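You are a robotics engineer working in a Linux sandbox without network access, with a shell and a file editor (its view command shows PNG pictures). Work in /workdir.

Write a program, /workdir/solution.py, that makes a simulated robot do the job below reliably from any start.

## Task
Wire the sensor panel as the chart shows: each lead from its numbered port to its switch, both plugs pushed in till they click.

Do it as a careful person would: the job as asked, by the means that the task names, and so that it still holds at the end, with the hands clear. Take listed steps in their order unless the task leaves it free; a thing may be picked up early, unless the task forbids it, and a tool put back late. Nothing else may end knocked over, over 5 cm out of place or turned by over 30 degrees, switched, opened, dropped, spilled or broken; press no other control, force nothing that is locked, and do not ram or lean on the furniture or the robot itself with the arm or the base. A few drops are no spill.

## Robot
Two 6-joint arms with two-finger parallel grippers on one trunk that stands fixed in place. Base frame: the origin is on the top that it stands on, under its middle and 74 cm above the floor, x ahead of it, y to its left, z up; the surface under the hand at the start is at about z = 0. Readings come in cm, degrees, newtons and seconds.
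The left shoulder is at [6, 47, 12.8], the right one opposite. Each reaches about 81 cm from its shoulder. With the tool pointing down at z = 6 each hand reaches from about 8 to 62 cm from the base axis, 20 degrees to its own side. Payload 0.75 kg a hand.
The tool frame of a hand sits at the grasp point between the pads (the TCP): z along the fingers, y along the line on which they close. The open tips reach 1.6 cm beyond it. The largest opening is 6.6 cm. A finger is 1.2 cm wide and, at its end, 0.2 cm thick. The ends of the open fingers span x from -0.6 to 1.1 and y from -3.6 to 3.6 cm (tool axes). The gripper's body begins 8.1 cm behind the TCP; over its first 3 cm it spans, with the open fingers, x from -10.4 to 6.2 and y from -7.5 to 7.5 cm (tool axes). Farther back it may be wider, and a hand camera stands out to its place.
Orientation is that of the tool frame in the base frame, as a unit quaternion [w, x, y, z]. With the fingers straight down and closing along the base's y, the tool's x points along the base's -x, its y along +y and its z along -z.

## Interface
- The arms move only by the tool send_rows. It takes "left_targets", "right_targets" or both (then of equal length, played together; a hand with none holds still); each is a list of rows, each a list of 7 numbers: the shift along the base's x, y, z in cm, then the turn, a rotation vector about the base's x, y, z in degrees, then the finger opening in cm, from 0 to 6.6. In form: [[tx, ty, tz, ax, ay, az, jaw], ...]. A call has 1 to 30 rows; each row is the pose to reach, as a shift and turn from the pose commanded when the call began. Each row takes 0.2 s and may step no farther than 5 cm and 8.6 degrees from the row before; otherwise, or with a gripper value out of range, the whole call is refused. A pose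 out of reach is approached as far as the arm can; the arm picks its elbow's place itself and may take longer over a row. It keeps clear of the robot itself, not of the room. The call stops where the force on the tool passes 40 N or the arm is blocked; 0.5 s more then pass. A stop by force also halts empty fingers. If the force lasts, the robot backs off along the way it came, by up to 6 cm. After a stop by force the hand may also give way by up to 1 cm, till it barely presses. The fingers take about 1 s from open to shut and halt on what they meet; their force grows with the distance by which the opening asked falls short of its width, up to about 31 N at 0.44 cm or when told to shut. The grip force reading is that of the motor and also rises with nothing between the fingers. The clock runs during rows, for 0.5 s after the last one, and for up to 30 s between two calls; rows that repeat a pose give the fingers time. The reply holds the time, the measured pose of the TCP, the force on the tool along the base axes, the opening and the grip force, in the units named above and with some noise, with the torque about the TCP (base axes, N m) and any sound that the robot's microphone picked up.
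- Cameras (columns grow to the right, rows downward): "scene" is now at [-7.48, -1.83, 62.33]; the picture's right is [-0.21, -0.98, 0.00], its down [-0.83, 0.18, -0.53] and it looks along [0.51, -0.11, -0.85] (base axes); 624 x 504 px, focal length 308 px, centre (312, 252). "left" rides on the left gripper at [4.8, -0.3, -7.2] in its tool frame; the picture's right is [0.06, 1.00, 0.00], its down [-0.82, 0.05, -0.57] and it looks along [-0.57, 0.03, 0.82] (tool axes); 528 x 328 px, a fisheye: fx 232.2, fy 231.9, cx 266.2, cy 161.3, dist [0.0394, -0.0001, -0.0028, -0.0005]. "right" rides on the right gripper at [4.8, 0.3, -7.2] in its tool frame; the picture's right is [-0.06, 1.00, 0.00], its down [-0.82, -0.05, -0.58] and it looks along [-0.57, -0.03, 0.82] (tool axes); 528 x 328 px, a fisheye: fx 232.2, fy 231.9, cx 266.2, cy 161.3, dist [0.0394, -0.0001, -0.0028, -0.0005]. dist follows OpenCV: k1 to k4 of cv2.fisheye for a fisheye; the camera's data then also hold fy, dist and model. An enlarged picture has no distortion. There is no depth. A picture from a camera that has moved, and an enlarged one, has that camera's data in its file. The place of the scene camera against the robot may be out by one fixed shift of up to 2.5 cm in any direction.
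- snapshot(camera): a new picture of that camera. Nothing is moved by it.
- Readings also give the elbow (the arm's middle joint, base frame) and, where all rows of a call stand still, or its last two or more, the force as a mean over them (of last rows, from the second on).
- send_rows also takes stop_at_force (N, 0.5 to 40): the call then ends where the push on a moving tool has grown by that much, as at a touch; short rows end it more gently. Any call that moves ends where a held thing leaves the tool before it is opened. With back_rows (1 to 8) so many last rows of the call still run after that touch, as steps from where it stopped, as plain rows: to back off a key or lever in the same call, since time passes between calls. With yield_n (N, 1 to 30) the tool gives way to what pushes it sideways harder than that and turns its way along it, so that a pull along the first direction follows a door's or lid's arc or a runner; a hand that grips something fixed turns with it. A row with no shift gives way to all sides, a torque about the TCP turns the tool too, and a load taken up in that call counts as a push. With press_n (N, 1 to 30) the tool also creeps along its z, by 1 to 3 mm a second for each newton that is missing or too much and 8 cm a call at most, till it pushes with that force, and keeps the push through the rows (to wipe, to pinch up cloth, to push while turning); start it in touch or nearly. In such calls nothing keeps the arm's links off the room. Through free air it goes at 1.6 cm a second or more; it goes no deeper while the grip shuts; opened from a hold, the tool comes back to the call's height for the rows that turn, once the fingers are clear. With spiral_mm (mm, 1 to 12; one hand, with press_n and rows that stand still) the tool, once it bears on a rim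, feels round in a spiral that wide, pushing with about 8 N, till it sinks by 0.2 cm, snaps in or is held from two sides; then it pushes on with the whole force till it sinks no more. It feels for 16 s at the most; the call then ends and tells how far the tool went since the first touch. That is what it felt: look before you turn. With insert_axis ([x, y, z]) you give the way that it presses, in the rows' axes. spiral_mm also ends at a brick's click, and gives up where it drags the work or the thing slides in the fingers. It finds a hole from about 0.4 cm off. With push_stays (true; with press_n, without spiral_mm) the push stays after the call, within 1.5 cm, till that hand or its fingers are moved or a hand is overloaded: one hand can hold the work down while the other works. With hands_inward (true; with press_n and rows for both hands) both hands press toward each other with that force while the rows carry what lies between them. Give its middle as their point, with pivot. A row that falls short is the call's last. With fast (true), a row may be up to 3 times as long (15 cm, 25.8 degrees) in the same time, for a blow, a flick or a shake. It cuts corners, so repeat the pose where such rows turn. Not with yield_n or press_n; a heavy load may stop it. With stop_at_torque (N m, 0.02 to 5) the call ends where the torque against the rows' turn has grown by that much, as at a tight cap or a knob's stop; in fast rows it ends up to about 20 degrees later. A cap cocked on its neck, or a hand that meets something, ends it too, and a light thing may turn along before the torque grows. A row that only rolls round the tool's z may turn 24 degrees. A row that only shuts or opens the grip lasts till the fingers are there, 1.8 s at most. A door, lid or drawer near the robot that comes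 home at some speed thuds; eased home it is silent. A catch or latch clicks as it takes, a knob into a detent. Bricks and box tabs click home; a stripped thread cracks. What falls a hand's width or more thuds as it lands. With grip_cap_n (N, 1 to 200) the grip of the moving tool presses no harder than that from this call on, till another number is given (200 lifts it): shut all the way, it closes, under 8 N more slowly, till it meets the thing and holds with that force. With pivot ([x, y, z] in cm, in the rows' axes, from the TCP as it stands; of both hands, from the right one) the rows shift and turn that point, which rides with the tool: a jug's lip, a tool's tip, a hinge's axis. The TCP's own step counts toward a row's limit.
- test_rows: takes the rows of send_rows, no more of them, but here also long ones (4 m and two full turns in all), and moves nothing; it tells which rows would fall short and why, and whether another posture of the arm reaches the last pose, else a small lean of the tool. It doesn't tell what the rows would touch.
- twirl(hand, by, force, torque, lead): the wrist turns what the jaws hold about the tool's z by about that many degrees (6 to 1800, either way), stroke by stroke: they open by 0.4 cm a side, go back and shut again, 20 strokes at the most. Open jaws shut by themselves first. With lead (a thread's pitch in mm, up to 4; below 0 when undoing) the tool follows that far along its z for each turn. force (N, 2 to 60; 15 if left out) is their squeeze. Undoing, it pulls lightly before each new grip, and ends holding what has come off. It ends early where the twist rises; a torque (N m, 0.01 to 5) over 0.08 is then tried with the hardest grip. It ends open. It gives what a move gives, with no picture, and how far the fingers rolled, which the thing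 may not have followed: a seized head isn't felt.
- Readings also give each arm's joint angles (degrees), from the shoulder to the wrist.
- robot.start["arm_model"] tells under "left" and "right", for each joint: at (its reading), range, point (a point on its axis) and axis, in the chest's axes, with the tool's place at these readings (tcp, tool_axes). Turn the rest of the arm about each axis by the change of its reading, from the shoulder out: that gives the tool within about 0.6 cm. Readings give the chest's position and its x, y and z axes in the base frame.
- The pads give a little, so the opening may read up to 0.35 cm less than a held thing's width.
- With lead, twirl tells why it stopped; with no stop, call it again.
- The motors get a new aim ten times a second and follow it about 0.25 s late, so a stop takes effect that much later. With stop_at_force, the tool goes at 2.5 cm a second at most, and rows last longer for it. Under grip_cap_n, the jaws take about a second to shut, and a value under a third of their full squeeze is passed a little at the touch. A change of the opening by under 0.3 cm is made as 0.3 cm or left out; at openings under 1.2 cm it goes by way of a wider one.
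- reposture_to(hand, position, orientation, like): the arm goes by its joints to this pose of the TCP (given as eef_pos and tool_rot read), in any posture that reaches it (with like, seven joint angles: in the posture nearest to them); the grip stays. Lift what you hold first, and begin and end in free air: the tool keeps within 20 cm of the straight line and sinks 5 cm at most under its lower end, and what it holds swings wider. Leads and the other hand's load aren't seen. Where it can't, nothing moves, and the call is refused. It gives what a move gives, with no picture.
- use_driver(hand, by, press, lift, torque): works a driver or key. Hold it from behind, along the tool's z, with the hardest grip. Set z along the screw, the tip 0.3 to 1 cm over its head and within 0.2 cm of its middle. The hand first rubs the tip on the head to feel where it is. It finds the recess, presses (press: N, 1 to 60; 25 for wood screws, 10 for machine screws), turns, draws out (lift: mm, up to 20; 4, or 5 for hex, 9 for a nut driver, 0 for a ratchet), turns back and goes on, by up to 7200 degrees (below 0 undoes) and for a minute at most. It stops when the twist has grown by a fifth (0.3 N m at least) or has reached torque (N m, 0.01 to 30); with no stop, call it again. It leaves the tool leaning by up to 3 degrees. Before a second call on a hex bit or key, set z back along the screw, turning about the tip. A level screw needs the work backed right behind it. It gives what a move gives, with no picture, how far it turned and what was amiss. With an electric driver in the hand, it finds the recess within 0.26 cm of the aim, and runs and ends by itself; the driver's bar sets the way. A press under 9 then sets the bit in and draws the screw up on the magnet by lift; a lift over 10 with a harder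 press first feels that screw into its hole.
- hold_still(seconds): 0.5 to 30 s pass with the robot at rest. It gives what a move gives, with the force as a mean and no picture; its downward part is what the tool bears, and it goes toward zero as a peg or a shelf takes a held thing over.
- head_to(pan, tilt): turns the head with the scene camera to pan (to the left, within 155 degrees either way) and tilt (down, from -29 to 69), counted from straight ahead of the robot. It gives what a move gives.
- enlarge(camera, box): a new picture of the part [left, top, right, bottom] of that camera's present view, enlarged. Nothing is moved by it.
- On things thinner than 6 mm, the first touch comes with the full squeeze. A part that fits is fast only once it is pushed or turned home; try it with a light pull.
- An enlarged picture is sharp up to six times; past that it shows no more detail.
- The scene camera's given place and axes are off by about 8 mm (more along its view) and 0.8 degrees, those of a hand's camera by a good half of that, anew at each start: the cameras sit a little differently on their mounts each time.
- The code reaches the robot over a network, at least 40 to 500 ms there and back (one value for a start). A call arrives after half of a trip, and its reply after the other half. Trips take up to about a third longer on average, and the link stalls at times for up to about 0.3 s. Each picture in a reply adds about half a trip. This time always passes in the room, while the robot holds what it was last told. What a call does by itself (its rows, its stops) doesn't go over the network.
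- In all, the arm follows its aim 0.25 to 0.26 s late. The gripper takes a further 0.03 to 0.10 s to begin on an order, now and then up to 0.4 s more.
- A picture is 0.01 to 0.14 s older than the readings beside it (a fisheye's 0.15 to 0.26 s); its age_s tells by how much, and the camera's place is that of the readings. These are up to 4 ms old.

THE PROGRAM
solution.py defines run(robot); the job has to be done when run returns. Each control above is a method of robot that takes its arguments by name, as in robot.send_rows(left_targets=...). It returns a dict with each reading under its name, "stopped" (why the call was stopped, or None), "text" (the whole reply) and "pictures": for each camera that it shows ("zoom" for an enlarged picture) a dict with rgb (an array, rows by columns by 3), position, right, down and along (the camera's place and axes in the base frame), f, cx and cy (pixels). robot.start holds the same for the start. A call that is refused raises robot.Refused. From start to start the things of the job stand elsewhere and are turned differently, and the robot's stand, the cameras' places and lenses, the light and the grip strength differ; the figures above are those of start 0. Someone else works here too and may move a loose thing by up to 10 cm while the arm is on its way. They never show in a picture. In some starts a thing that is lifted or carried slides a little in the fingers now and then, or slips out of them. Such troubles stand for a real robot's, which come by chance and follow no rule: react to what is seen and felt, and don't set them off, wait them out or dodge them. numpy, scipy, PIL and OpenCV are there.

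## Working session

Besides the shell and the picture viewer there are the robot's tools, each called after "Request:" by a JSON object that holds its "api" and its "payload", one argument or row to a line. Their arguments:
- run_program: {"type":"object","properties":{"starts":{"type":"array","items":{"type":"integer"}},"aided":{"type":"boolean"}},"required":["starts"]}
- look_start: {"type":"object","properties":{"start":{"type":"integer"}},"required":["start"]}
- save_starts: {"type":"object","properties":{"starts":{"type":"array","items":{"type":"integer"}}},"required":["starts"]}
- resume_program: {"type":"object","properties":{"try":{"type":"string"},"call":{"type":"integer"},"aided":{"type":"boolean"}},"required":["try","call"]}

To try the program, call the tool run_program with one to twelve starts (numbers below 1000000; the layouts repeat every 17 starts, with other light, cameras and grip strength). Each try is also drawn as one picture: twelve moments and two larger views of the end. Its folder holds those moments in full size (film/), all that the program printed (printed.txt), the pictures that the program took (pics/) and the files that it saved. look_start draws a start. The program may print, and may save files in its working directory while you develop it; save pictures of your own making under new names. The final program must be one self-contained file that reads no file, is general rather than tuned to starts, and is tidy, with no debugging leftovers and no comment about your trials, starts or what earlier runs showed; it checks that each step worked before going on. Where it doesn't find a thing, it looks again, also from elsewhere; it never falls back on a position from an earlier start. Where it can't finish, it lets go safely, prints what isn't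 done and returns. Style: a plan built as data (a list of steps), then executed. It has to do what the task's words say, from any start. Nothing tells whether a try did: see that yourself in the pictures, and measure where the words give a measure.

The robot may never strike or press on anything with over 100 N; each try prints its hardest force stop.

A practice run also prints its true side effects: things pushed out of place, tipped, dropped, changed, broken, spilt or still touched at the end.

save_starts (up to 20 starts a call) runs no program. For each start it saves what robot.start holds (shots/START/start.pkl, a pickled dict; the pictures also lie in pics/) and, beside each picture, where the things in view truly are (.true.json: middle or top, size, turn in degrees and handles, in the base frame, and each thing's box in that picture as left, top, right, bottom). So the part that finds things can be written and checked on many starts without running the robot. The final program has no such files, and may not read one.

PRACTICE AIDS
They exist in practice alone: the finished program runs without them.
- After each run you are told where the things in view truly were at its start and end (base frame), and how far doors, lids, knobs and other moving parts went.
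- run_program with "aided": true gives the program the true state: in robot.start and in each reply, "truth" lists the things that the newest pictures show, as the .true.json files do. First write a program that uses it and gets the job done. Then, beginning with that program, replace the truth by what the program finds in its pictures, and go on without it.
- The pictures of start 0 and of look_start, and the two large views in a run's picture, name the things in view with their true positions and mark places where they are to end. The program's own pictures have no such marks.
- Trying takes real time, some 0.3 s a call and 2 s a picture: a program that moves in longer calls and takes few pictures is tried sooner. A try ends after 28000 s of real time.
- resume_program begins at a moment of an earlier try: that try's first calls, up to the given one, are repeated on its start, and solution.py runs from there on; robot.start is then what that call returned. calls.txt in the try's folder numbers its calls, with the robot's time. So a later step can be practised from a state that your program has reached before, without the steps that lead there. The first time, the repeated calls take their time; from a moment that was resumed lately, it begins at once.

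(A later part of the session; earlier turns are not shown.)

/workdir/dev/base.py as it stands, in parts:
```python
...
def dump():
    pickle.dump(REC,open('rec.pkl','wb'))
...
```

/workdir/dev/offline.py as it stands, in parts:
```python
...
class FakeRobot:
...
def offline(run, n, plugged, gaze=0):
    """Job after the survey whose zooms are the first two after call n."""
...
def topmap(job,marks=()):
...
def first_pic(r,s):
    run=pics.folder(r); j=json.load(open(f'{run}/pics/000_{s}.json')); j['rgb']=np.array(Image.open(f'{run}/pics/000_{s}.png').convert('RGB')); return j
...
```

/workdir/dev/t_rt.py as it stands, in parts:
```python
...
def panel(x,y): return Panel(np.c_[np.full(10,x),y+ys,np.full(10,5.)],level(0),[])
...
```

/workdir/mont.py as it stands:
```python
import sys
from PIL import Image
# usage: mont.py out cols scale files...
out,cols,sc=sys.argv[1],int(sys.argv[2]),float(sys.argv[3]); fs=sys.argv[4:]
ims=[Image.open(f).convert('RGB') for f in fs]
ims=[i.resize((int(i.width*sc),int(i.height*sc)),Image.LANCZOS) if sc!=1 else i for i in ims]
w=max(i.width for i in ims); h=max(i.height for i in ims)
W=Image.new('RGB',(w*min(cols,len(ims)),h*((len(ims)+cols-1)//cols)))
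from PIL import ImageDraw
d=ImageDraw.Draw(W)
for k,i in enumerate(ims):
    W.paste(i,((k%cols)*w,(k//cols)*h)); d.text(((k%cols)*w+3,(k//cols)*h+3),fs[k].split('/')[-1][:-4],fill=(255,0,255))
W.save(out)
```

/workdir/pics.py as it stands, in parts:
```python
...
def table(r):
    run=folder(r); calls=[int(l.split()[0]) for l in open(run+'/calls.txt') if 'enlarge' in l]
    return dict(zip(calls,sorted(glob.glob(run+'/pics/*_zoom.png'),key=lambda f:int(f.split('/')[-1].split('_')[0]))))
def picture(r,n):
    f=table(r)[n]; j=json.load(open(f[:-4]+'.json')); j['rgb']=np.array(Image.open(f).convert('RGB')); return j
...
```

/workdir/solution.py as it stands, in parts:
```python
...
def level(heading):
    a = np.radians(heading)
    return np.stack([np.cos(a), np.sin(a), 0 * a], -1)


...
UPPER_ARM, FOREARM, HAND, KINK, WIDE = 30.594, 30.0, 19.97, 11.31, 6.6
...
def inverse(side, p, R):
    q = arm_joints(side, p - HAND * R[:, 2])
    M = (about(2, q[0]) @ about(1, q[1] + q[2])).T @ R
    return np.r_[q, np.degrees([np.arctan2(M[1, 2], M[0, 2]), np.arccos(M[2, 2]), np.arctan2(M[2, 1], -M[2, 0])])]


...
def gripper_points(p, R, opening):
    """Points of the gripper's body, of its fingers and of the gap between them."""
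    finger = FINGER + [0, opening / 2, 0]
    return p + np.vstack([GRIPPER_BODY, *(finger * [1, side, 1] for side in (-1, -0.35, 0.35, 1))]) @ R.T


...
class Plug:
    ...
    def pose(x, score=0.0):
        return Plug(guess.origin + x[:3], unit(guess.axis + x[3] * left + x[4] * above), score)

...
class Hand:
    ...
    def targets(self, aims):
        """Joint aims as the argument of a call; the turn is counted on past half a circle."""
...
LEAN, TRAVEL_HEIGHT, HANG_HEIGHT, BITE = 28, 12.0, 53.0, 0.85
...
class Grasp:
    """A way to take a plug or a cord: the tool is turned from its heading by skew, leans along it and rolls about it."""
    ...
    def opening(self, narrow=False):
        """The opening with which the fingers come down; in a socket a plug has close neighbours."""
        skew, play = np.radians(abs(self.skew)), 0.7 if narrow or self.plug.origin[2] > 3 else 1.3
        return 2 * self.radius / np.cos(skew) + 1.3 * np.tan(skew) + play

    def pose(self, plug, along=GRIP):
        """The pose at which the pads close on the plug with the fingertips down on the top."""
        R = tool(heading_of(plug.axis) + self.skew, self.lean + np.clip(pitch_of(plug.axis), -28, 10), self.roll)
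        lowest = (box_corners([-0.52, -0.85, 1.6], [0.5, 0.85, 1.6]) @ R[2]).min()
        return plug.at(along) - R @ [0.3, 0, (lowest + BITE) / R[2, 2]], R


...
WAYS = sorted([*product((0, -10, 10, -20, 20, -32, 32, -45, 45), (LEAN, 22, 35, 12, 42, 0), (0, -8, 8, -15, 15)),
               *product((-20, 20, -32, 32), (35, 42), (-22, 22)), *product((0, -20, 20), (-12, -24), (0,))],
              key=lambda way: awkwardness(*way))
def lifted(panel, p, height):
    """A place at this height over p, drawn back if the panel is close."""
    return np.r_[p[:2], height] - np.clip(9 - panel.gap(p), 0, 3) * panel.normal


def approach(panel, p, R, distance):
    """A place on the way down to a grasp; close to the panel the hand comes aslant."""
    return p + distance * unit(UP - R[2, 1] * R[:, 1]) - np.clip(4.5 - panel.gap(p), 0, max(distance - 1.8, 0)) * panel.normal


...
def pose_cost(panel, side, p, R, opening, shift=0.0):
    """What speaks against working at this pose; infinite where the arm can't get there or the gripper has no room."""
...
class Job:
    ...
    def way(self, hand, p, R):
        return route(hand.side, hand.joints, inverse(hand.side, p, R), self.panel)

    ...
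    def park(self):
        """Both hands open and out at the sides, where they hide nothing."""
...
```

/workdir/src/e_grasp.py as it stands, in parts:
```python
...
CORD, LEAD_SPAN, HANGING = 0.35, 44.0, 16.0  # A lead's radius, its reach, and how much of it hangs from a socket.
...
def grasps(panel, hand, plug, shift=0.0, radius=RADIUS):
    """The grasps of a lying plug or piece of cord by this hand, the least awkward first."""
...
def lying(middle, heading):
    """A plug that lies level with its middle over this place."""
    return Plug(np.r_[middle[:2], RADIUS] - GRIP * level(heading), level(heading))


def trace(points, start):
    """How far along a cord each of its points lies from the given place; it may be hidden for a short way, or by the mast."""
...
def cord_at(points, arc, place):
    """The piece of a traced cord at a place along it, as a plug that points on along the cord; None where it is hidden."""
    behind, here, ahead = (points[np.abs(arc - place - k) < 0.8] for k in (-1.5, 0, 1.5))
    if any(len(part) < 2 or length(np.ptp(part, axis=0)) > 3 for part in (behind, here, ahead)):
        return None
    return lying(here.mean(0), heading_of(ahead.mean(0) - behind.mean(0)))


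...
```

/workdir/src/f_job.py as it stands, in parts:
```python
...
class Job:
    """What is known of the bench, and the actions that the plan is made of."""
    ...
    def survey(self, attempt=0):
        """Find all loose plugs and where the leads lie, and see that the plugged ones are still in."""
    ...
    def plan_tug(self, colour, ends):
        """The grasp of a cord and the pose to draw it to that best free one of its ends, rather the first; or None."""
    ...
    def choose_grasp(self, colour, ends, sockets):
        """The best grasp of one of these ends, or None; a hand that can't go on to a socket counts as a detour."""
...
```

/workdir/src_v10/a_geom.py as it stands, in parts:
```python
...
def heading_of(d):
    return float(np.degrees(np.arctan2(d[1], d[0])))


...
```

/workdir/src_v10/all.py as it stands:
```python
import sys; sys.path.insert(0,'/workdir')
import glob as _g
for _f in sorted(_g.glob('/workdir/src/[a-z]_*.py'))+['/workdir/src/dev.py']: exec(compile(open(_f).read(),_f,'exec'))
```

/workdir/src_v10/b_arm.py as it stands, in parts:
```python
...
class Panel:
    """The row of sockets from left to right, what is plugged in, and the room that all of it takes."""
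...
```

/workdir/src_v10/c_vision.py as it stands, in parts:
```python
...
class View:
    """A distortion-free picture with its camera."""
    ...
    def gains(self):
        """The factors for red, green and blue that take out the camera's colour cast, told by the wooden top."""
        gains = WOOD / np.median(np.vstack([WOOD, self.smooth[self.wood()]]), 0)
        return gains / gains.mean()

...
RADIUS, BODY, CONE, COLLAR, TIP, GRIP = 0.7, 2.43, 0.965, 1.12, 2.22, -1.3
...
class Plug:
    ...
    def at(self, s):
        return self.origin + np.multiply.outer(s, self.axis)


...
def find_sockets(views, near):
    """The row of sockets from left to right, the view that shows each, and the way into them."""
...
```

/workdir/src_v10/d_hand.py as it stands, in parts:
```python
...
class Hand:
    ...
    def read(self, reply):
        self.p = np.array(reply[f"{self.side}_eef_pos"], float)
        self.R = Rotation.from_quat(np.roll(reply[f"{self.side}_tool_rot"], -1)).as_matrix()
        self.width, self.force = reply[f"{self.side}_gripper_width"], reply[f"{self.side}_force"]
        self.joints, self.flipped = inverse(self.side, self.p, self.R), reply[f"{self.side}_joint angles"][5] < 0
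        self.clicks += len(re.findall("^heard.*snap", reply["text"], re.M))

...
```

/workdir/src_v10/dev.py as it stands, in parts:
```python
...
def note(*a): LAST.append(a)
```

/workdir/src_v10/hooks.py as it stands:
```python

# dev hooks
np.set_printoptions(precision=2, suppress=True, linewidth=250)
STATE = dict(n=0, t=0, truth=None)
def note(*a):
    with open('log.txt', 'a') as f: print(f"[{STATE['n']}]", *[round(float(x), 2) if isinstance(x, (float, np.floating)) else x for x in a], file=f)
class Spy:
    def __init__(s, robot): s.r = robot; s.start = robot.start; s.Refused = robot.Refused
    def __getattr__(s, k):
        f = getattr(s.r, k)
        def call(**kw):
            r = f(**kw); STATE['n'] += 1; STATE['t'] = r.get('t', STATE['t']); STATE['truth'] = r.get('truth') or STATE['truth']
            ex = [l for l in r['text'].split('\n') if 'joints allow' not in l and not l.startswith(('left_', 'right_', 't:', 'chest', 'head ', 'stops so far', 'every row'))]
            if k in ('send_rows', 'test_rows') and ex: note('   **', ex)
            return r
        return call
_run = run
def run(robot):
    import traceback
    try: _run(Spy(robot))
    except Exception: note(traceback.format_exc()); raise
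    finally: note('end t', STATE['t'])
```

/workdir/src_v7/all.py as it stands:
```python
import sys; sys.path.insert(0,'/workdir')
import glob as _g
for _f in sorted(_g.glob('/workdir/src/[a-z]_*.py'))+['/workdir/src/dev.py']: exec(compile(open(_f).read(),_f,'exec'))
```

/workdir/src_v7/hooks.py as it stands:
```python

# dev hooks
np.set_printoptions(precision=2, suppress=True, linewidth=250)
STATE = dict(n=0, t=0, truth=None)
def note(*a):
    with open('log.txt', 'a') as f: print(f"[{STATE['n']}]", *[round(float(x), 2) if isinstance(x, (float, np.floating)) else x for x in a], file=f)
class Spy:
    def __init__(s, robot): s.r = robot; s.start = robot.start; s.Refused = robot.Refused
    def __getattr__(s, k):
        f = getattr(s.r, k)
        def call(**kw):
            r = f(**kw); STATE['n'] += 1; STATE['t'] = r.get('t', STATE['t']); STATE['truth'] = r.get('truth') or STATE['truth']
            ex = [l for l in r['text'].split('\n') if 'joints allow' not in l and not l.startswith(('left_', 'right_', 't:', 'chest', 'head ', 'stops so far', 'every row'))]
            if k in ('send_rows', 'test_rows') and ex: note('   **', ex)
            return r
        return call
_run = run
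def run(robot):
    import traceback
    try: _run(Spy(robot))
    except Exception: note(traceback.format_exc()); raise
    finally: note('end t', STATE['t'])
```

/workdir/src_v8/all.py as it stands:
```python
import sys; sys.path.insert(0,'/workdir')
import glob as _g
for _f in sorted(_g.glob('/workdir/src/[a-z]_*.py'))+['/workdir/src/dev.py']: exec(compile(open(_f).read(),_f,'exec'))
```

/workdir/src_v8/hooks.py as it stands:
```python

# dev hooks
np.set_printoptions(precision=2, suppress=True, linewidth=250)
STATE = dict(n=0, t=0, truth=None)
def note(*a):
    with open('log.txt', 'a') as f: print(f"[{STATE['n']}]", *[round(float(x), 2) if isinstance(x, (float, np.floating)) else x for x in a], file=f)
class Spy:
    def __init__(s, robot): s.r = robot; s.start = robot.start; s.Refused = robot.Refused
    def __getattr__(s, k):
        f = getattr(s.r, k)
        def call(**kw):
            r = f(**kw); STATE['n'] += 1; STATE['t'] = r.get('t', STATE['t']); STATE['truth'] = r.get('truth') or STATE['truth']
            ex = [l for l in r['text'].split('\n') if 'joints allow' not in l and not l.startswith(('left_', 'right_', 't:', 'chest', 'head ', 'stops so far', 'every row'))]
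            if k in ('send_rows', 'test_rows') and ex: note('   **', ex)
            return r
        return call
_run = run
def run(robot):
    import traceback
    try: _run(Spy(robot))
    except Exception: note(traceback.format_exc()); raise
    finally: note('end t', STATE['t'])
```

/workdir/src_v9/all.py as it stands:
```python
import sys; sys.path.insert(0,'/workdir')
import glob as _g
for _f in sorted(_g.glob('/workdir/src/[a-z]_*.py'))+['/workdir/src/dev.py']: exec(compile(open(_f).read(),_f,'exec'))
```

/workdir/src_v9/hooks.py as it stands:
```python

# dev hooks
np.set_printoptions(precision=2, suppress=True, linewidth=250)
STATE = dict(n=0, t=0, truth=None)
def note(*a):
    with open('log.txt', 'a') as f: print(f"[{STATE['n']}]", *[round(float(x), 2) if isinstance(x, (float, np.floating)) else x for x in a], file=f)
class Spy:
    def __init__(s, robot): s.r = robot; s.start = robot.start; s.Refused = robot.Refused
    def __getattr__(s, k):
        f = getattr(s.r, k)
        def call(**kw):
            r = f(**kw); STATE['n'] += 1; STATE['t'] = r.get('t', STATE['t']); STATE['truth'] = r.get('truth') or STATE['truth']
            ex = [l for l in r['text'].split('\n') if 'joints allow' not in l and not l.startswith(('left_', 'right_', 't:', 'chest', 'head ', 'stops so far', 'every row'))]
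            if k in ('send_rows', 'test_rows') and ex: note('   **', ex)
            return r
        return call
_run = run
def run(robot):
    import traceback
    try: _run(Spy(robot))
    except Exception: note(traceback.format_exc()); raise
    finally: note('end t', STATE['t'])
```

```bash
cd /workdir && cat dev/x5.py; cat build.py; cat pics.py; python3 pics.py 062_start3006 4 0.6 442 444 468 471 476 490 491; ls runs/062_start3006/film
```

```text
def run(robot):
    robot.start.setdefault("pictures", {})
    for s in ("left", "right", "scene"):
        robot.start["pictures"][s] = robot.snapshot(camera=s)["pictures"][s]
    job = Job(robot)
    ys=np.array([0,-8,-16.5,-19.9,-23.3,-30.1,-33.5,-42,-49.5,-57])
    job.panel=Panel(np.c_[np.full(10,33.9),20+ys,np.full(10,5.)],level(0),[])
    job.panel.plugged={k:1 for k in (1,2,3,5,6,7,8,9)}
    hand=job.hands[0]
    note("pose", hand.p.tolist(), hand.joints.tolist(), hand.width, job.panel.clearance(gripper_points(hand.p,hand.R,WIDE)))
    hand.jaw=0; hand.sag=np.array([0,-1.,-1,0,0,0]); hand.aim=hand.joints+hand.sag
    robot.head_to(pan=10,tilt=69)
    play=hand.play
    def spy(*a,**k):
        play(*a,**k); robot.snapshot(camera="scene"); note("at", hand.p, hand.joints, hand.width)
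    hand.play=spy
    job.let_go(0)
    robot.snapshot(camera="scene")
import glob,sys,re,py_compile,ast
src='\n\n'.join(open(f).read().rstrip('\n')+'\n' for f in sorted(glob.glob('/workdir/src/[a-z]_*.py')))
if 'final' in sys.argv:
    src=''.join(l for l in src.splitlines(True) if not l.lstrip().startswith('note('))
    src=src.replace('except Trouble as trouble:\n                break','except Trouble:\n                break')
else:
    for f in sys.argv[1:]: src+='\n'+open(f).read()
    src+=open('/workdir/src/hooks.py').read()
open('/workdir/solution.py','w').write(src); py_compile.compile('/workdir/solution.py',doraise=True)
import sys,glob,subprocess,json
import numpy as np
from PIL import Image
def folder(r): return (glob.glob(f'/workdir/runs/{r}') or glob.glob(f'/workdir/runs/{r}*'))[0]
def table(r):
    run=folder(r); calls=[int(l.split()[0]) for l in open(run+'/calls.txt') if 'enlarge' in l]
    return dict(zip(calls,sorted(glob.glob(run+'/pics/*_zoom.png'),key=lambda f:int(f.split('/')[-1].split('_')[0]))))
def picture(r,n):
    f=table(r)[n]; j=json.load(open(f[:-4]+'.json')); j['rgb']=np.array(Image.open(f).convert('RGB')); return j
if __name__=='__main__':
    import os,shutil
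    if os.path.exists('/workdir/v/a.png'): os.remove('/workdir/v/a.png')
    T=table(sys.argv[1]); fs=[]
    for n in sys.argv[4:]: shutil.copy(T[max(k for k in T if k<=int(n))],f'/workdir/v/{n}.png'); fs.append(f'/workdir/v/{n}.png')
    subprocess.run(['python3','/workdir/mont.py','/workdir/v/a.png',sys.argv[2],sys.argv[3]]+fs)
    for f in fs: os.remove(f)
00_0s.png
01_42s.png
02_124s.png
03_194s.png
04_297s.png
05_442s.png
06_657s.png
07_726s.png
08_866s.png
09_926s.png
10_1027s.png
11_1057s.png
```

View /workdir/v/a.png

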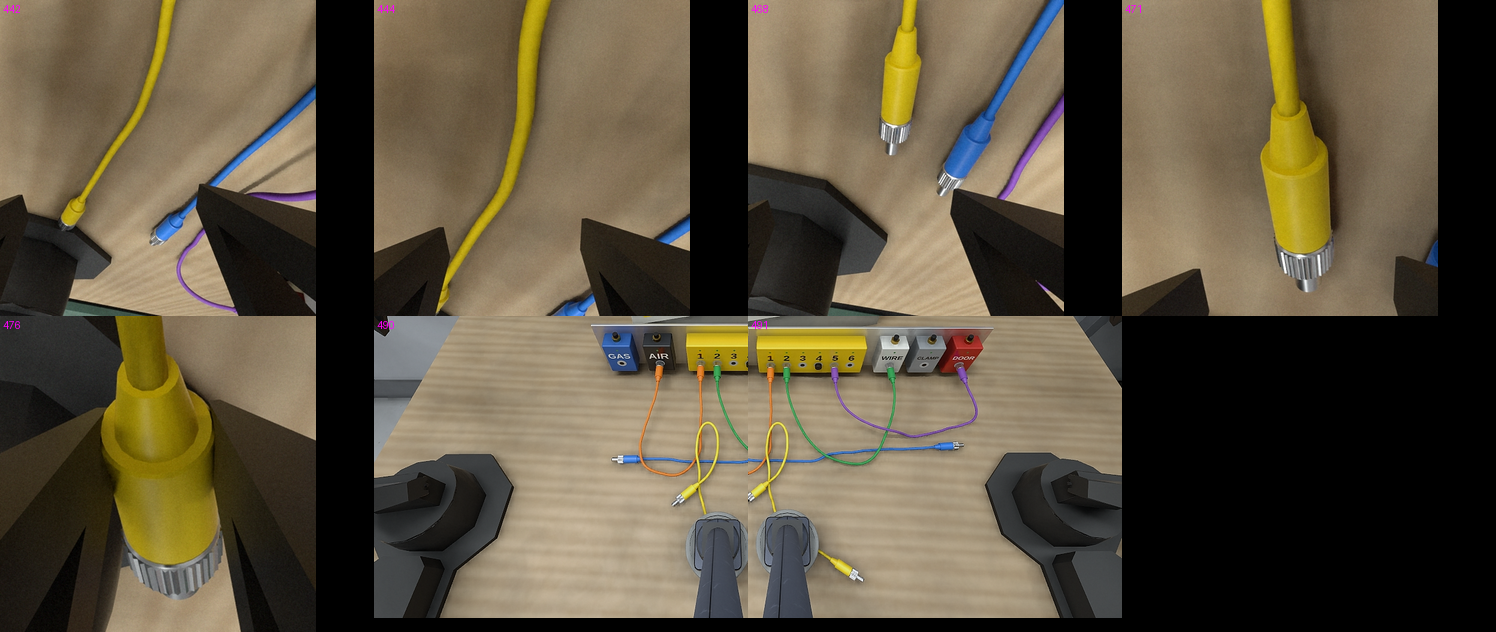

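```bash
cd /workdir && sed -n 1,34p runs/062_start3006/calls.txt | awk '{printf "%s:%s ", $1,$4} END {print ""}'; cat > dev/t3006.py <<'EOF'
exec(open('/workdir/dev/offline.py').read())
r='062_start3006'
T=pics.table(r); print(sorted(T)[:16])
g=View(first_pic(r,'scene')).gains()
for n in sorted(T)[:16]:
    j=json.load(open(T[n][:-4]+'.json')); print(n,np.round(j['position'],1),round(j['f']))
EOF
python3 dev/t3006.py; grep -n "404\]\|403\]\|402\]\|401\]\|400\]\|405\]" runs/061_start204/log.txt | cut -c1-250
```

```text
1:send_rows 2:enlarge 3:send_rows 4:enlarge 5:send_rows 6:enlarge 7:send_rows 8:send_rows 9:send_rows 10:enlarge 11:send_rows 12:enlarge 13:send_rows 14:enlarge 15:send_rows 16:head_to 17:snapshot 18:enlarge 19:enlarge 20:enlarge 21:send_rows 22:send_rows 23:enlarge 24:send_rows 25:send_rows 26:send_rows 27:send_rows 28:enlarge 29:send_rows 30:send_rows 31:enlarge 32:enlarge 33:enlarge 34:enlarge 
[2, 4, 6, 10, 12, 14, 18, 19, 20, 23, 28, 31, 32, 33, 34, 57]
2 [15.1 24.  19.6] 428
4 [18.1 32.4 19.2] 428
6 [17.3 34.5 19.2] 428
10 [ 14.7 -23.8  18.8] 422
12 [ 18.  -32.3  19.4] 422
14 [ 17.5 -34.3  19.2] 422
18 [-6.9  0.  62.7] 1155
19 [-6.9  0.  62.7] 1020
20 [-6.9  0.  62.7] 552
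23 [16.   2.3 14.2] 384
28 [15.8 -6.8 13.6] 395
31 [-6.9  0.  62.7] 569
32 [-6.9  0.  62.7] 552
33 [-6.9  0.  62.7] 569
34 [-6.9  0.  62.7] 552
57 [21.9 -8.4 11.8] 447
300:[401]    advance [  4.93 -31.39  18.94]
301:[404]    ** ['stopped in row 17 (right hand): the force on the tool passed its limit at 40 N (the readings are from after the stop); the commanded pose is now the measured one']
302:[404] !! stopped in row 17 (right hand): the force on the tool passed its limit at 40 N (the readings are from after the stop); the commanded pose is now the measured one
```

```bash
cd /workdir && sed -n 285,315p runs/061_start204/log.txt | cut -c1-220; sed -n 398,410p runs/061_start204/calls.txt; cat > dev/t3006.py <<'EOF'
exec(open('/workdir/dev/offline.py').read())
r='062_start3006'
g=View(first_pic(r,'scene')).gains()
vs=[View(pics.picture(r,k),0,g) for k in (18,19)]
found,normal=find_sockets(vs,np.array([36,-3,7.]))
S=np.array([c for c,_ in found]); print(S,normal)
def state(n,plugged,shift):
    job=Job(FakeRobot()); job.wiring=dict(orange=(1,2),green=(7,3),yellow=(0,4),purple=(9,5),blue=(8,6))
    job.panel=Panel(S+shift,normal,None); job.panel.plugged=dict(plugged)
    views=[View(pics.picture(r,k),shift,g) for k in (n,n+1)]
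    job.park=lambda:None; job.turn_head=lambda g:None; job.first_gaze=0; job.zoom=lambda a,b:views.pop(0); job.can_reach=lambda g:True; job.check_seating=lambda measure:None
    job.survey(1); return job
shift=np.array([33.9-S[:,0].mean(),0,0])
job=state(490,{1:'orange',2:'orange',7:'green',3:'green',9:'purple',5:'purple'},shift)
print(LAST[-1])
ends=job.ends('yellow',0); print([(e.origin,e.axis,e.score) for e in ends])
print('grasp',job.choose_grasp('yellow',ends,[0,4]))
for e in ends:
    cord=job.cords['yellow']; arc=trace(cord,e.at(GRIP)); print('arc max',np.nan_to_num(arc,posinf=0).max())
    for place in range(5,31,2):
        pc=cord_at(cord,arc,place)
        if pc is None: print(place,None); continue
        print(place,pc.at(GRIP),round(heading_of(pc.axis)),[(h.side,hd,round(gr.cost,1)) for hd in (0,180) for h in job.hands for gr in islice(grasps(job.panel,h,lying(pc.at(GRIP),heading_of(pc.axis)+hd),radius=CORD),1)])
print('tug',job.plan_tug('yellow',ends))
cv2.imwrite('/workdir/v/a.png',cv2.resize(topmap(job),None,fx=2,fy=2))
EOF
python3 dev/t3006.py
```

```text
[382] ranks {'y': [0.0, -8.1, 32.1], 'b': [0.0, 1.5, 17.5], 'p': [0.0, 1.5, 16.1]}
[382] == plug_in 0 0
[382] == plug yellow 0
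[386]   seat 1:-0.08(0.00) 2:-0.06(0.00) 3:-0.08(0.01) 7:-0.08(-0.00) set()
[386] survey {'y': [(6, -31, -88, 1.0)], 'b': [(24, 24, 82, 1.0), (18, -22, -94, 1.0)], 'p': [(20, -42, -99, 0.99), (24, 4, 86, 0.99)]}
[387] pick yellow right 10 35 -15 4.1 gap 32.1
[391]    seen [  4.56 -33.24   0.68] -89 -2 1.0 0.86 shift [-1.39 -0.67  0.  ]
[393]    place [-0.07 -0.17  0.02] [-0.19 -0.04 -0.2 ] sag [-0.04 -0.33 -0.3   0.24  0.07 -0.61]
[394]    seen [  4.7  -33.37   0.59] -90 -2 0.85
[394]    hold [ 0.04 -1.3   2.95]
[395]    place [ 0.05 -0.08 -0.05] [-0.28  0.07  0.2 ] sag [-0.01 -0.44 -0.32  0.29  0.04 -0.51]
[396]    down [0.08 0.03 0.12] z 1.83
[397]    shut 1.29 [0.05 0.   0.02]
[399]    held [-0.79 -0.13  2.2 ] [-0.8  0.   0.6] 0.62 w 1.29
[399] insert yellow 4 right 0
[401]    advance [  4.93 -31.39  18.94]
[404]    ** ['stopped in row 17 (right hand): the force on the tool passed its limit at 40 N (the readings are from after the stop); the commanded pose is now the measured one']
[404] !! stopped in row 17 (right hand): the force on the tool passed its limit at 40 N (the readings are from after the stop); the commanded pose is now the measured one
[413] == plug_in 0 1
[413] == plug yellow 0
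[417]   seat 1:-0.08(-0.00) 2:-0.06(0.00) 3:-0.09(0.00) 7:-0.08(0.00) set()
[417] survey {'y': [(14, 6, 87, 1.0), (1, -5, -156, 0.74)], 'b': [(18, -22, -96, 1.0), (24, 24, 82, 0.99)], 'p': [(20, -42, -98, 0.99), (24, 4, 85, 0.99)]}
[418] pick yellow left -10 28 8 1.2 gap 24.3
[421]    seen [13.85  6.78  1.34] 88 -2 1.0 0.81 shift [-0.54 -0.5   0.  ]
[423]    place [-0.22  0.02  0.01] [-0.04  0.04 -0.27] sag [ 0.17 -1.7   0.6  -0.14 -1.79 -0.  ]
[424]    seen [13.93  6.81  1.26] 88 -1 0.78
[424]    hold [ 0.   -1.3   2.95]
[425]    place [ 0.1   0.02 -0.05] [ 0.12 -0.26 -0.2 ] sag [ 0.18 -1.74  0.61 -0.3  -1.8  -0.04]
[426]    down [0.06 0.01 0.13] z 2.46
[427]    shut 1.29 [-0.14  0.01 -0.06]
[429]    held [-0.84  0.06  1.67] [-0.88 -0.    0.48] 0.58 w 1.29
398 570.7 s send_rows
399 570.9 s enlarge
400 571.4 s test_rows
401 573.0 s send_rows
402 579.8 s send_rows
403 586.5 s send_rows
404 590.3 s send_rows
405 591.9 s send_rows
406 595.1 s send_rows
407 597.6 s send_rows
408 598.7 s send_rows
409 600.6 s send_rows
410 601.9 s send_rows
[[ 36.02  20.36   5.  ]
 [ 36.04  12.28   5.  ]
 [ 36.07   3.7    5.  ]
 [ 36.08   0.27   5.  ]
 [ 36.09  -3.16   5.  ]
 [ 36.13 -10.02   5.  ]
 [ 36.13 -13.45   5.  ]
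 [ 36.13 -22.03   5.  ]
 [ 36.17 -29.6    5.  ]
 [ 36.19 -37.16   5.  ]] [1. 0. 0.]
('survey', {'y': [(-4, -9, -122, 1.0), (8, 5, 130, 0.97)], 'b': [(17, -31, -86, 1.0), (14, 17, 91, 0.95)]})
[(array([7.47, 6.26, 0.7 ]), array([-0.64,  0.77,  0.  ]), 0.9742749783787786), (array([ -4.77, -10.16,   0.7 ]), array([-0.53, -0.85, -0.  ]), 0.9991447782045542)]
grasp Grasp(hand=<__main__.Hand object at 0x7f7a33a75be0>, skew=10, lean=28, roll=0, plug=Plug(origin=array([7.47, 6.26, 0.7 ]), axis=array([-0.64,  0.77,  0.  ]), score=0.9742749783787786), radius=0.7, cost=np.float64(0.6195956959667475))
arc max 25.56512899719475
5 None
7 None
9 None
11 None
13 None
15 None
17 None
19 None
21 [-2.51 -6.51  0.7 ] -121 [('right', 0, np.float64(35.3)), ('right', 180, np.float64(10.4))]
23 [-3.54 -8.23  0.7 ] -121 [('right', 0, np.float64(17.1)), ('right', 180, np.float64(6.2))]
25 None
27 None
29 None
arc max 37.66186919518959
5 None
7 None
9 None
11 None
13 None
15 None
17 None
19 None
21 [6.44 2.76 0.7 ] 20 [('left', 0, np.float64(29.7)), ('right', 0, np.float64(29.7)), ('left', 180, np.float64(5.3)), ('right', 180, np.float64(5.3))]
23 None
25 None
27 None
29 None
tug (Grasp(hand=<__main__.Hand object at 0x7f7a33a75be0>, skew=0, lean=42, roll=0, plug=Plug(origin=array([5.22, 2.31, 0.7 ]), axis=array([-0.94, -0.35,  0.  ]), score=0.0), radius=0.35, cost=np.float64(5.275359355736391)), (array([ 9.36, 13.13,  2.57]), array([[ 0.63,  0.52, -0.57],
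       [ 0.39, -0.85, -0.35],
       [-0.67,  0.  , -0.74]])))
```

```bash
cd /workdir && cat > dev/x7.py <<'EOF'

def run(robot):
    s=robot.start
    note({k:v for k,v in s.items() if k.startswith('right') or k=='stopped'})
    for pan,tilt in ((0,69),(-35,55),(30,69)):
        robot.head_to(pan=pan,tilt=tilt)
        robot.snapshot(camera="scene")
    robot.snapshot(camera="right"); robot.snapshot(camera="left")
EOF
python3 build.py dev/x7.py
```

```text
(no output)
```

Request:
{"api": "resume_program", "payload": {
  "try": "062_start3006",
  "call": 480,
  "aided": true
}}

```text
start 3006: the program ran to its end; ended at 637 s after 8 calls; force stops 2, the hardest at 40 N; side effects: sensor yellow lead b is still touched; sensor yellow lead a is still touched; sensor yellow lead is still touched; picture: runs/063_start3006/film.png
truly, at the start (base frame, cm): orange lead middle [19.8, 1.3, 0.3]; orange plug middle [19.6, 25.8, 0.7], turned 4.0 degrees; orange plug middle [19.8, -23.2, 0.7], turned 177.0 degrees; green lead middle [29.7, -13.4, 0.4]; green plug middle [27.8, 10.9, 0.7], turned 180.0 degrees; green plug middle [31.8, -37.7, 0.7], turned 6.0 degrees; yellow lead middle [8.6, -10.0, 0.3]; yellow plug middle [6.0, 14.3, 0.7], turned 9.0 degrees; yellow plug middle [11.0, -34.4, 0.7], turned -178.0 degrees; purple lead middle [29.7, 1.5, 0.3]; purple plug middle [29.9, 26.0, 0.7], turned 2.0 degrees; purple plug middle [28.9, -22.9, 0.7], turned 175.0 degrees; blue lead middle [15.8, -7.0, 0.3]; blue plug middle [15.1, 17.5, 0.7], turned 178.0 degrees; blue plug middle [16.8, -31.5, 0.7], turned 5.0 degrees; wiring chart middle [55.9, -0.5, 17.3], turned -78.0 degrees
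truly, at the end (base frame, cm): orange lead middle [20.1, 8.8, 2.6]; orange plug middle [32.8, 12.0, 5.0], turned -93.0 degrees; orange plug middle [32.8, 3.5, 5.0], turned -91.0 degrees; green lead middle [20.7, -11.3, 2.8]; green plug middle [32.8, -22.0, 5.0], turned 88.0 degrees; green plug middle [32.8, 0.1, 5.0], turned 90.0 degrees; yellow lead middle [5.0, 0.6, 14.6]; yellow plug middle [-5.6, 4.9, 0.7], turned 47.0 degrees; yellow plug middle [12.7, 8.2, 35.8], turned -100.0 degrees; purple lead middle [23.0, -25.1, 2.7]; purple plug middle [32.8, -10.1, 5.0], turned -90.0 degrees; purple plug middle [32.7, -37.0, 5.0], turned -93.0 degrees; blue lead middle [15.9, -7.3, 0.3]; blue plug middle [15.2, 17.1, 0.7], turned 75.0 degrees; blue plug middle [17.7, -31.8, 0.7], turned 84.0 degrees
```

```bash
cd /workdir && cat runs/063_start3006/log.txt | cut -c1-900; ls runs/063_start3006/pics/*.png | tail -6; python3 mont.py v/a.png 3 1 $(ls runs/063_start3006/pics/*.png | tail -6)
```

```text
[0] {'stopped': 'stopped in row 7 (right hand): the force on the tool passed its limit at 40 N (the readings are from after the stop); the commanded pose is now the measured one', 'right_eef_pos': [12.69, 6.89, 37.19], 'right_tool_rot': [0.267, -0.407, 0.788, 0.376], 'right_force': [-1.4, 1.5, -2.5], 'right_moment': [0.08, 0.09, 0.08], 'right_gripper_width': 1.3, 'right_finger_force': 33.7, 'right_joint angles': [83.4, 5.3, 0.0, 72.2, -1.6, 47.6, 29.1], 'right_elbow': [7.0, -38.41, 42.09], "right joints allow a turn about the tool's z of": [140.0, -200.0]}
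[8] end t 636.6
runs/063_start3006/pics/531_scene.png
runs/063_start3006/pics/533_scene.png
runs/063_start3006/pics/535_scene.png
runs/063_start3006/pics/536_right.png
runs/063_start3006/pics/537_left.png
```

View /workdir/v/a.png

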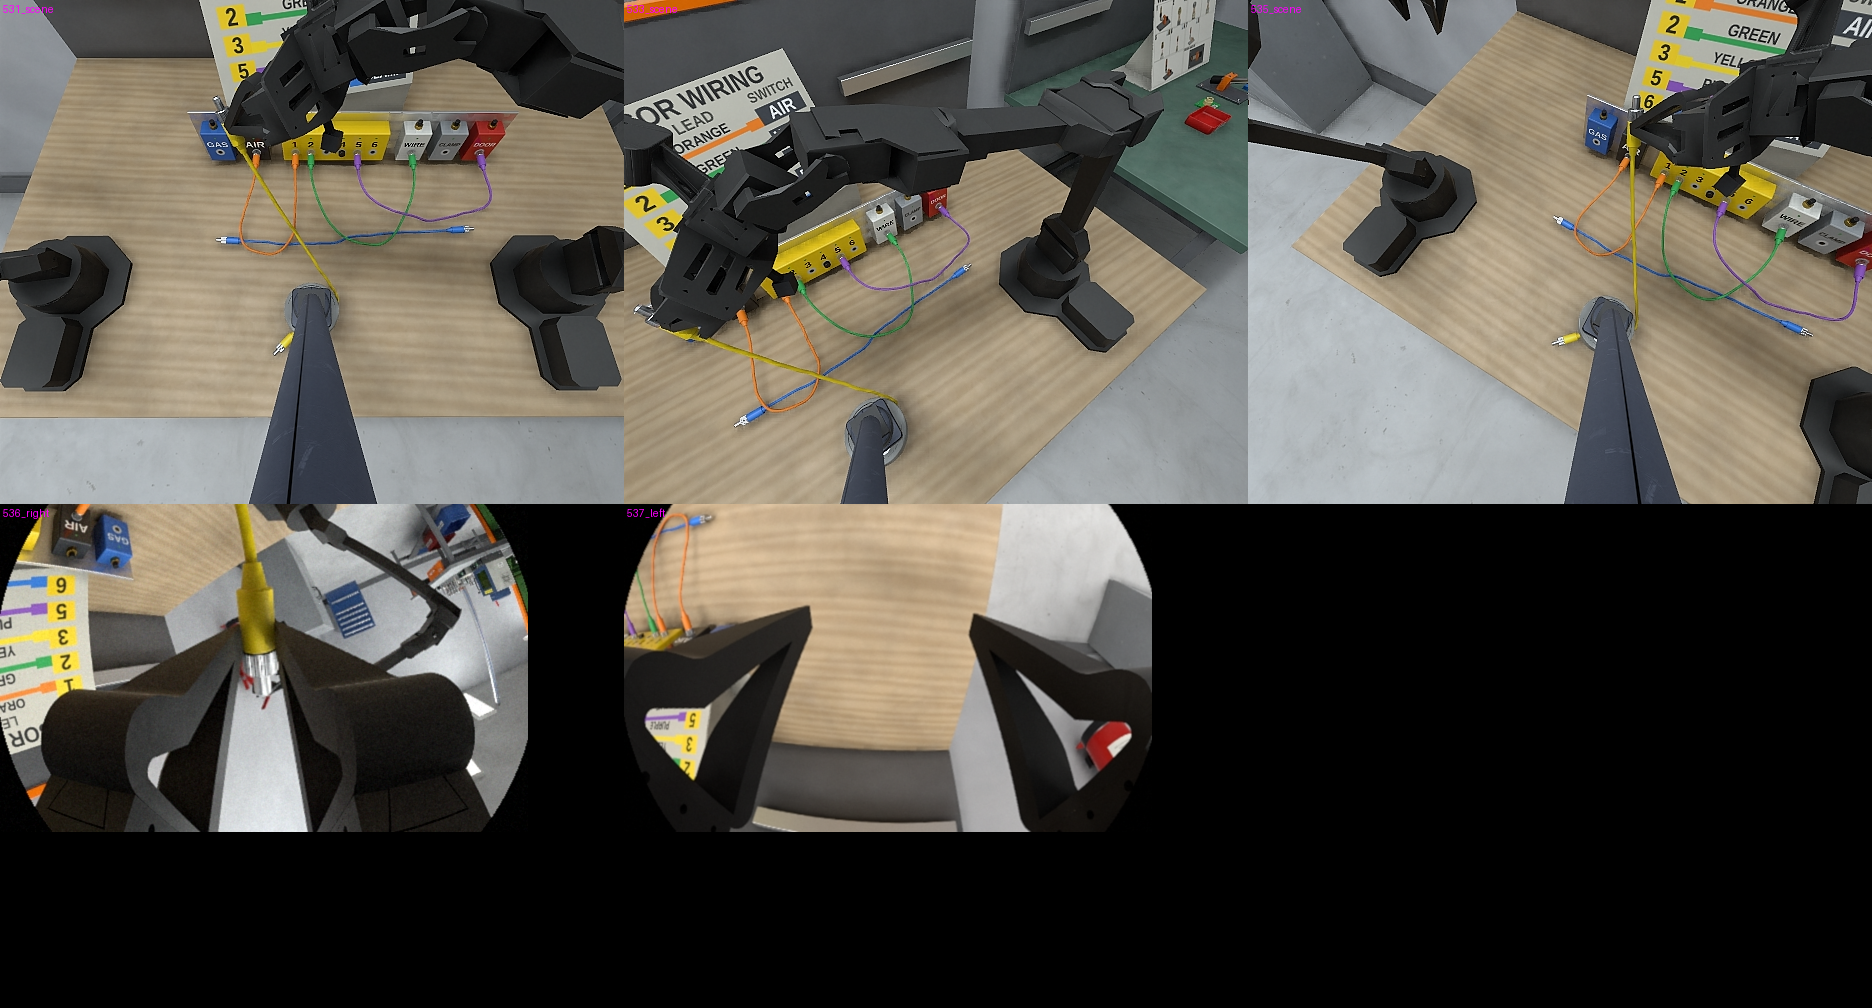

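```bash
cd /workdir && cat > dev/t_rear.py <<'EOF'
import glob,json,numpy as np
rows={}
for d in sorted(glob.glob('/workdir/shots/*')):
    s=int(d.split('/')[-1].replace('start',''))
    f=glob.glob(d+'/pics/*scene.true.json') or glob.glob(d+'/*scene.true.json')
    t=json.load(open(f[0])); t=t if isinstance(t,list) else t.get('things',t)
    leads=[(round(x['middle'][0]),round(x['middle'][1])) for x in t if x['name'].endswith('lead') and 'middle' in x]
    rows.setdefault(s%17,[]).append(sorted(leads))
for k in sorted(rows): print(k,max(rows[k],key=len))
EOF
python3 dev/t_rear.py; cat sm.sh; for r in runs/0[45]*; do s=${r##*start}; if [ -f $r/log.txt ]; then echo $((s%17)) $(grep -m1 "wiring" $r/log.txt | sed 's/.*} //'); fi; done | sort -n | awk '!a[$1]++'
```

```text
0 []
1 []
2 []
3 []
4 []
5 []
6 []
7 []
8 []
9 []
10 []
11 []
12 []
13 []
14 []
15 []
16 []
#!/bin/bash
# one-line summaries: sm.sh RUNPREFIX
for d in /workdir/runs/$1*; do echo "--- $(basename $d) picks $(grep -c '\] pick' $d/log.txt) tugs $(grep -c '\] tug' $d/log.txt) lays $(grep -c '\] lay' $d/log.txt) $(grep -o 'end t.*' $d/log.txt)"
grep -E '!!|heard: [^s]|Traceback|seat .*\{[0-9]' $d/log.txt | cut -c1-${w:-150}; done
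0 [36.87 14.11 5. ] -0.24
1 [42.37 30.08 5. ] 0.52
2 [37.41 14.98 5. ] 0.97
3 [37.43 24.63 5. ] -0.61
4 [41.09 21.03 5. ] -0.19
5 [40.21 31.17 5. ] 0.06
6 [36.71 32.54 5. ] 0.47
7 [37.22 21.54 5. ] -0.1
8 [37.04 16.1 5. ] -1.13
9
10 [42.85 25.18 5. ] 0.83
11 [42.87 18.21 5. ] 0.86
12 [41.3 24.61 5. ] -0.2
13 [44.94 26.16 5. ] -0.49
14
15 [43.28 26.38 5. ] 0.25
16 [41.58 28.08 5. ] 0.78
```

```bash
cd /workdir && cat > dev/t_rear.py <<'EOF'
import glob,re,os,numpy as np
rows={}
for r in sorted(glob.glob('/workdir/runs/0[3-6]*')):
    if not os.path.exists(r+'/log.txt'): continue
    s=int(r.split('start')[-1]); log=open(r+'/log.txt').read()
    m=re.search(r"survey (\{.*\})",log); w=re.search(r"wiring \{.*\} \[(.*)\]",log); sh=re.search(r"scene shift \[(.*?)\]",log)
    if not (m and w and sh): continue
    d=eval(m[1]); x0=float(w[1].split()[0])+float(sh[1].split()[0])
    rows[s%17]=(round(x0),sorted((round(np.mean([e[0] for e in v])),round(np.mean([e[1] for e in v])),k) for k,v in d.items()))
for k in sorted(rows): print(k,rows[k])
EOF
python3 dev/t_rear.py
```

```text
0 (38, [(10, -6, 'y'), (18, -1, 'b'), (24, -20, 'p'), (30, 1, 'o'), (34, -16, 'g')])
1 (43, [(16, 6, 'y'), (30, -3, 'b'), (38, 16, 'g'), (40, -2, 'o'), (40, 8, 'p')])
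2 (38, [(14, 0, 'y'), (23, 9, 'o'), (24, -18, 'b'), (24, -4, 'p'), (34, -14, 'g')])
3 (39, [(12, 4, 'y'), (21, 10, 'b'), (32, -10, 'p'), (32, 6, 'g'), (32, 14, 'o')])
4 (45, [(21, 2, 'b'), (23, 11, 'y'), (30, -4, 'p'), (40, -10, 'g'), (40, 3, 'o')])
5 (44, [(20, 15, 'y'), (26, 0, 'b'), (26, 16, 'o'), (36, -5, 'p'), (37, 4, 'g')])
6 (39, [(13, 12, 'y'), (16, 4, 'b'), (26, 8, 'p'), (28, 18, 'o'), (34, 2, 'g')])
7 (39, [(12, -4, 'y'), (20, -11, 'b'), (23, -2, 'o'), (34, 4, 'g'), (36, -14, 'p')])
8 (39, [(15, -6, 'y'), (24, 2, 'o'), (29, -4, 'b'), (34, -14, 'g'), (34, -2, 'p')])
9 (33, [(9, 6, 'y'), (16, -12, 'b'), (16, 10, 'o'), (23, 7, 'g'), (24, -4, 'p')])
10 (44, [(18, 2, 'y'), (23, -12, 'b'), (27, 5, 'o'), (31, -2, 'p'), (41, -4, 'g')])
11 (43, [(22, 1, 'y'), (26, -16, 'b'), (32, 8, 'o'), (36, -20, 'p'), (36, -10, 'g')])
12 (44, [(18, -5, 'y'), (27, -12, 'b'), (31, 10, 'p'), (40, 3, 'g'), (40, 11, 'o')])
13 (45, [(22, 9, 'y'), (26, -6, 'b'), (30, -7, 'p'), (40, 3, 'g'), (40, 13, 'o')])
14 (34, [(8, -10, 'y'), (16, -8, 'b'), (19, 1, 'o'), (28, 1, 'p'), (29, -14, 'g')])
15 (44, [(19, -3, 'y'), (36, -4, 'b'), (38, -12, 'p'), (38, 10, 'o'), (44, 11, 'g')])
16 (43, [(18, 16, 'y'), (24, -6, 'b'), (29, 7, 'p'), (36, 2, 'g'), (39, 16, 'o')])
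```

```bash
cd /workdir && cat > dev/t_rear2.py <<'EOF'
import glob,re,os,numpy as np
from collections import defaultdict
rows=defaultdict(list)
for r in sorted(glob.glob('/workdir/runs/0[4-6]*')):
    if not os.path.exists(r+'/log.txt'): continue
    s=int(r.split('start')[-1]); log=open(r+'/log.txt').read()
    if 'wiring' not in log: continue
    ds=[eval(m) for m in re.findall(r"survey (\{.*\})",log)]
    two=[min(e[0] for e in v) for d in ds for k,v in d.items() if len(v)==2]
    rows[s%17].append((min(two,default=99),log.count('] tug'),log.count('!!')))
for k in sorted(rows): print(k,' '.join(f'{a}/{b}/{c}' for a,b,c in rows[k]))
EOF
python3 dev/t_rear2.py
```

```text
0 -10/1/0 2/3/2 -11/1/364 3/1/0 8/3/3 7/3/3 -3/2/1 6/2/2 1/5/4 5/1/0
1 15/5/9 9/1/2 15/3/4 3/2/5 -6/1/1 12/4/5 5/3/2
2 5/1/1 10/4/9 7/0/0 5/1/2 11/1/0
3 1/1/2 11/0/0 0/3/1 7/4/4 10/4/1
4 12/2/2 17/3/13 18/2/2 14/2/1 3/5/3
5 13/3/1 16/5/8 17/1/1 16/3/7 11/0/1 1/3/2
6 6/1/1 11/1/2 99/0/8 2/1/0 5/2/2 4/7/24 8/2/1 8/0/0
7 3/2/3 8/3/4 8/4/2 10/6/4 9/3/0
8 12/2/1 -10/3/4 8/1/1 5/5/43 14/1/2 6/4/3
9 8/1/3 4/0/2 3/5/21 4/0/0 6/0/0 7/2/2 9/4/22 -1/0/0 8/3/4 2/1/1 5/1/1 5/6/3
10 13/4/3 13/0/0 14/2/4
11 19/0/0 -6/2/1 11/1/1 -5/2/2 13/0/0 11/2/1
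12 13/0/1 10/3/3 7/4/2 14/2/0
13 19/1/2 6/4/5 -1/1/1 18/1/0 6/2/1
14 5/2/3 3/3/7 4/3/3 2/2/3 6/1/4 5/3/0 6/7/3 6/4/1 5/1/1 1/2/1 3/7/2 2/2/0 2/5/7 4/4/3 4/3/2 4/2/1
15 16/5/4 13/4/6 14/8/8 8/3/2 11/4/4
16 15/2/1 9/2/0 15/1/4 11/2/0
```

```bash
cd /workdir && cp -r src src_v11 && cat > dev/x8.py <<'EOF'

def run(robot):
    import pickle
    job = Job(robot)
    ys=np.array([0,-8,-16.5,-19.9,-23.3,-30.1,-33.5,-42,-49.5,-57])
    job.panel=P=Panel(np.c_[np.full(10,38.9),25+ys,np.full(10,5.)],level(0),[])
    job.park()
    rng=np.random.default_rng(0); out=[]
    while len(out)<450:
        hand=job.hands[rng.integers(2)]; plug=lying([rng.uniform(-9,14),rng.uniform(-18,18)],rng.uniform(-180,180))
        g=Grasp(hand,*WAYS[rng.integers(len(WAYS))],plug)
        p,R=g.pose(plug)
        if pose_cost(P,hand.side,p,R,g.opening())==np.inf: continue
        if np.linalg.norm(gripper_points(p,R,WIDE)[:,:2],axis=1).min()>11: continue
        down=[inverse(hand.side,place,R) for place in (lifted(P,p,p[2]+6.3),approach(P,p,R,2.8),p)]
        try: path=job.way(hand,lifted(P,p,TRAVEL_HEIGHT),R)+down
        except Trouble: continue
        aims=[q+hand.sag for q in path[::-(len(path)//30+1)][::-1]]
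        try: text=robot.test_rows(**hand.targets(aims))["text"]
        except robot.Refused as e: text='refused '+str(e)
        out.append((hand.side,p,R,g.opening(),np.array(aims),text))
    pickle.dump(out,open('mast.pkl','wb'))
EOF
python3 build.py dev/x8.py; sed -i 's/if k in (.send_rows., .test_rows.) and ex/if k in ("send_rows",) and ex/' solution.py
```

```text
(no output)
```

Request:
{"api": "run_program", "payload": {
  "starts": [14],
  "aided": true
}}

```text
start 14: the program ran to its end; ended at 108 s after 452 calls; force stops 0; side effects: none; picture: runs/064_start14/film.png
truly, at the start (base frame, cm): orange lead middle [19.8, 1.3, 0.3]; orange plug middle [19.6, 25.8, 0.7], turned 4.0 degrees; orange plug middle [19.8, -23.2, 0.7], turned 177.0 degrees; green lead middle [29.7, -13.4, 0.4]; green plug middle [27.8, 10.9, 0.7], turned 180.0 degrees; green plug middle [31.8, -37.7, 0.7], turned 6.0 degrees; yellow lead middle [8.6, -10.0, 0.3]; yellow plug middle [6.0, 14.3, 0.7], turned 9.0 degrees; yellow plug middle [11.0, -34.4, 0.7], turned -178.0 degrees; purple lead middle [29.7, 1.5, 0.3]; purple plug middle [29.9, 26.0, 0.7], turned 2.0 degrees; purple plug middle [28.9, -22.9, 0.7], turned 175.0 degrees; blue lead middle [15.8, -7.0, 0.3]; blue plug middle [15.1, 17.5, 0.7], turned 178.0 degrees; blue plug middle [16.8, -31.5, 0.7], turned 5.0 degrees; wiring chart middle [55.9, -0.5, 17.3], turned -78.0 degrees
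truly, at the end (base frame, cm): orange lead middle [19.8, 1.3, 0.3]; orange plug middle [19.6, 25.8, 0.7], turned 4.0 degrees; orange plug middle [19.8, -23.2, 0.7], turned 177.0 degrees; green lead middle [29.7, -13.4, 0.4]; green plug middle [27.8, 10.9, 0.7], turned 180.0 degrees; green plug middle [31.8, -37.7, 0.7], turned 6.0 degrees; yellow lead middle [8.6, -10.0, 0.3]; yellow plug middle [6.0, 14.3, 0.7], turned 9.0 degrees; yellow plug middle [11.0, -34.4, 0.7], turned -178.0 degrees; purple lead middle [29.7, 1.5, 0.3]; purple plug middle [29.9, 26.0, 0.7], turned 2.0 degrees; purple plug middle [28.9, -22.9, 0.7], turned 175.0 degrees; blue lead middle [15.8, -7.0, 0.3]; blue plug middle [15.1, 17.5, 0.7], turned 178.0 degrees; blue plug middle [16.8, -31.5, 0.7], turned 5.0 degrees
```

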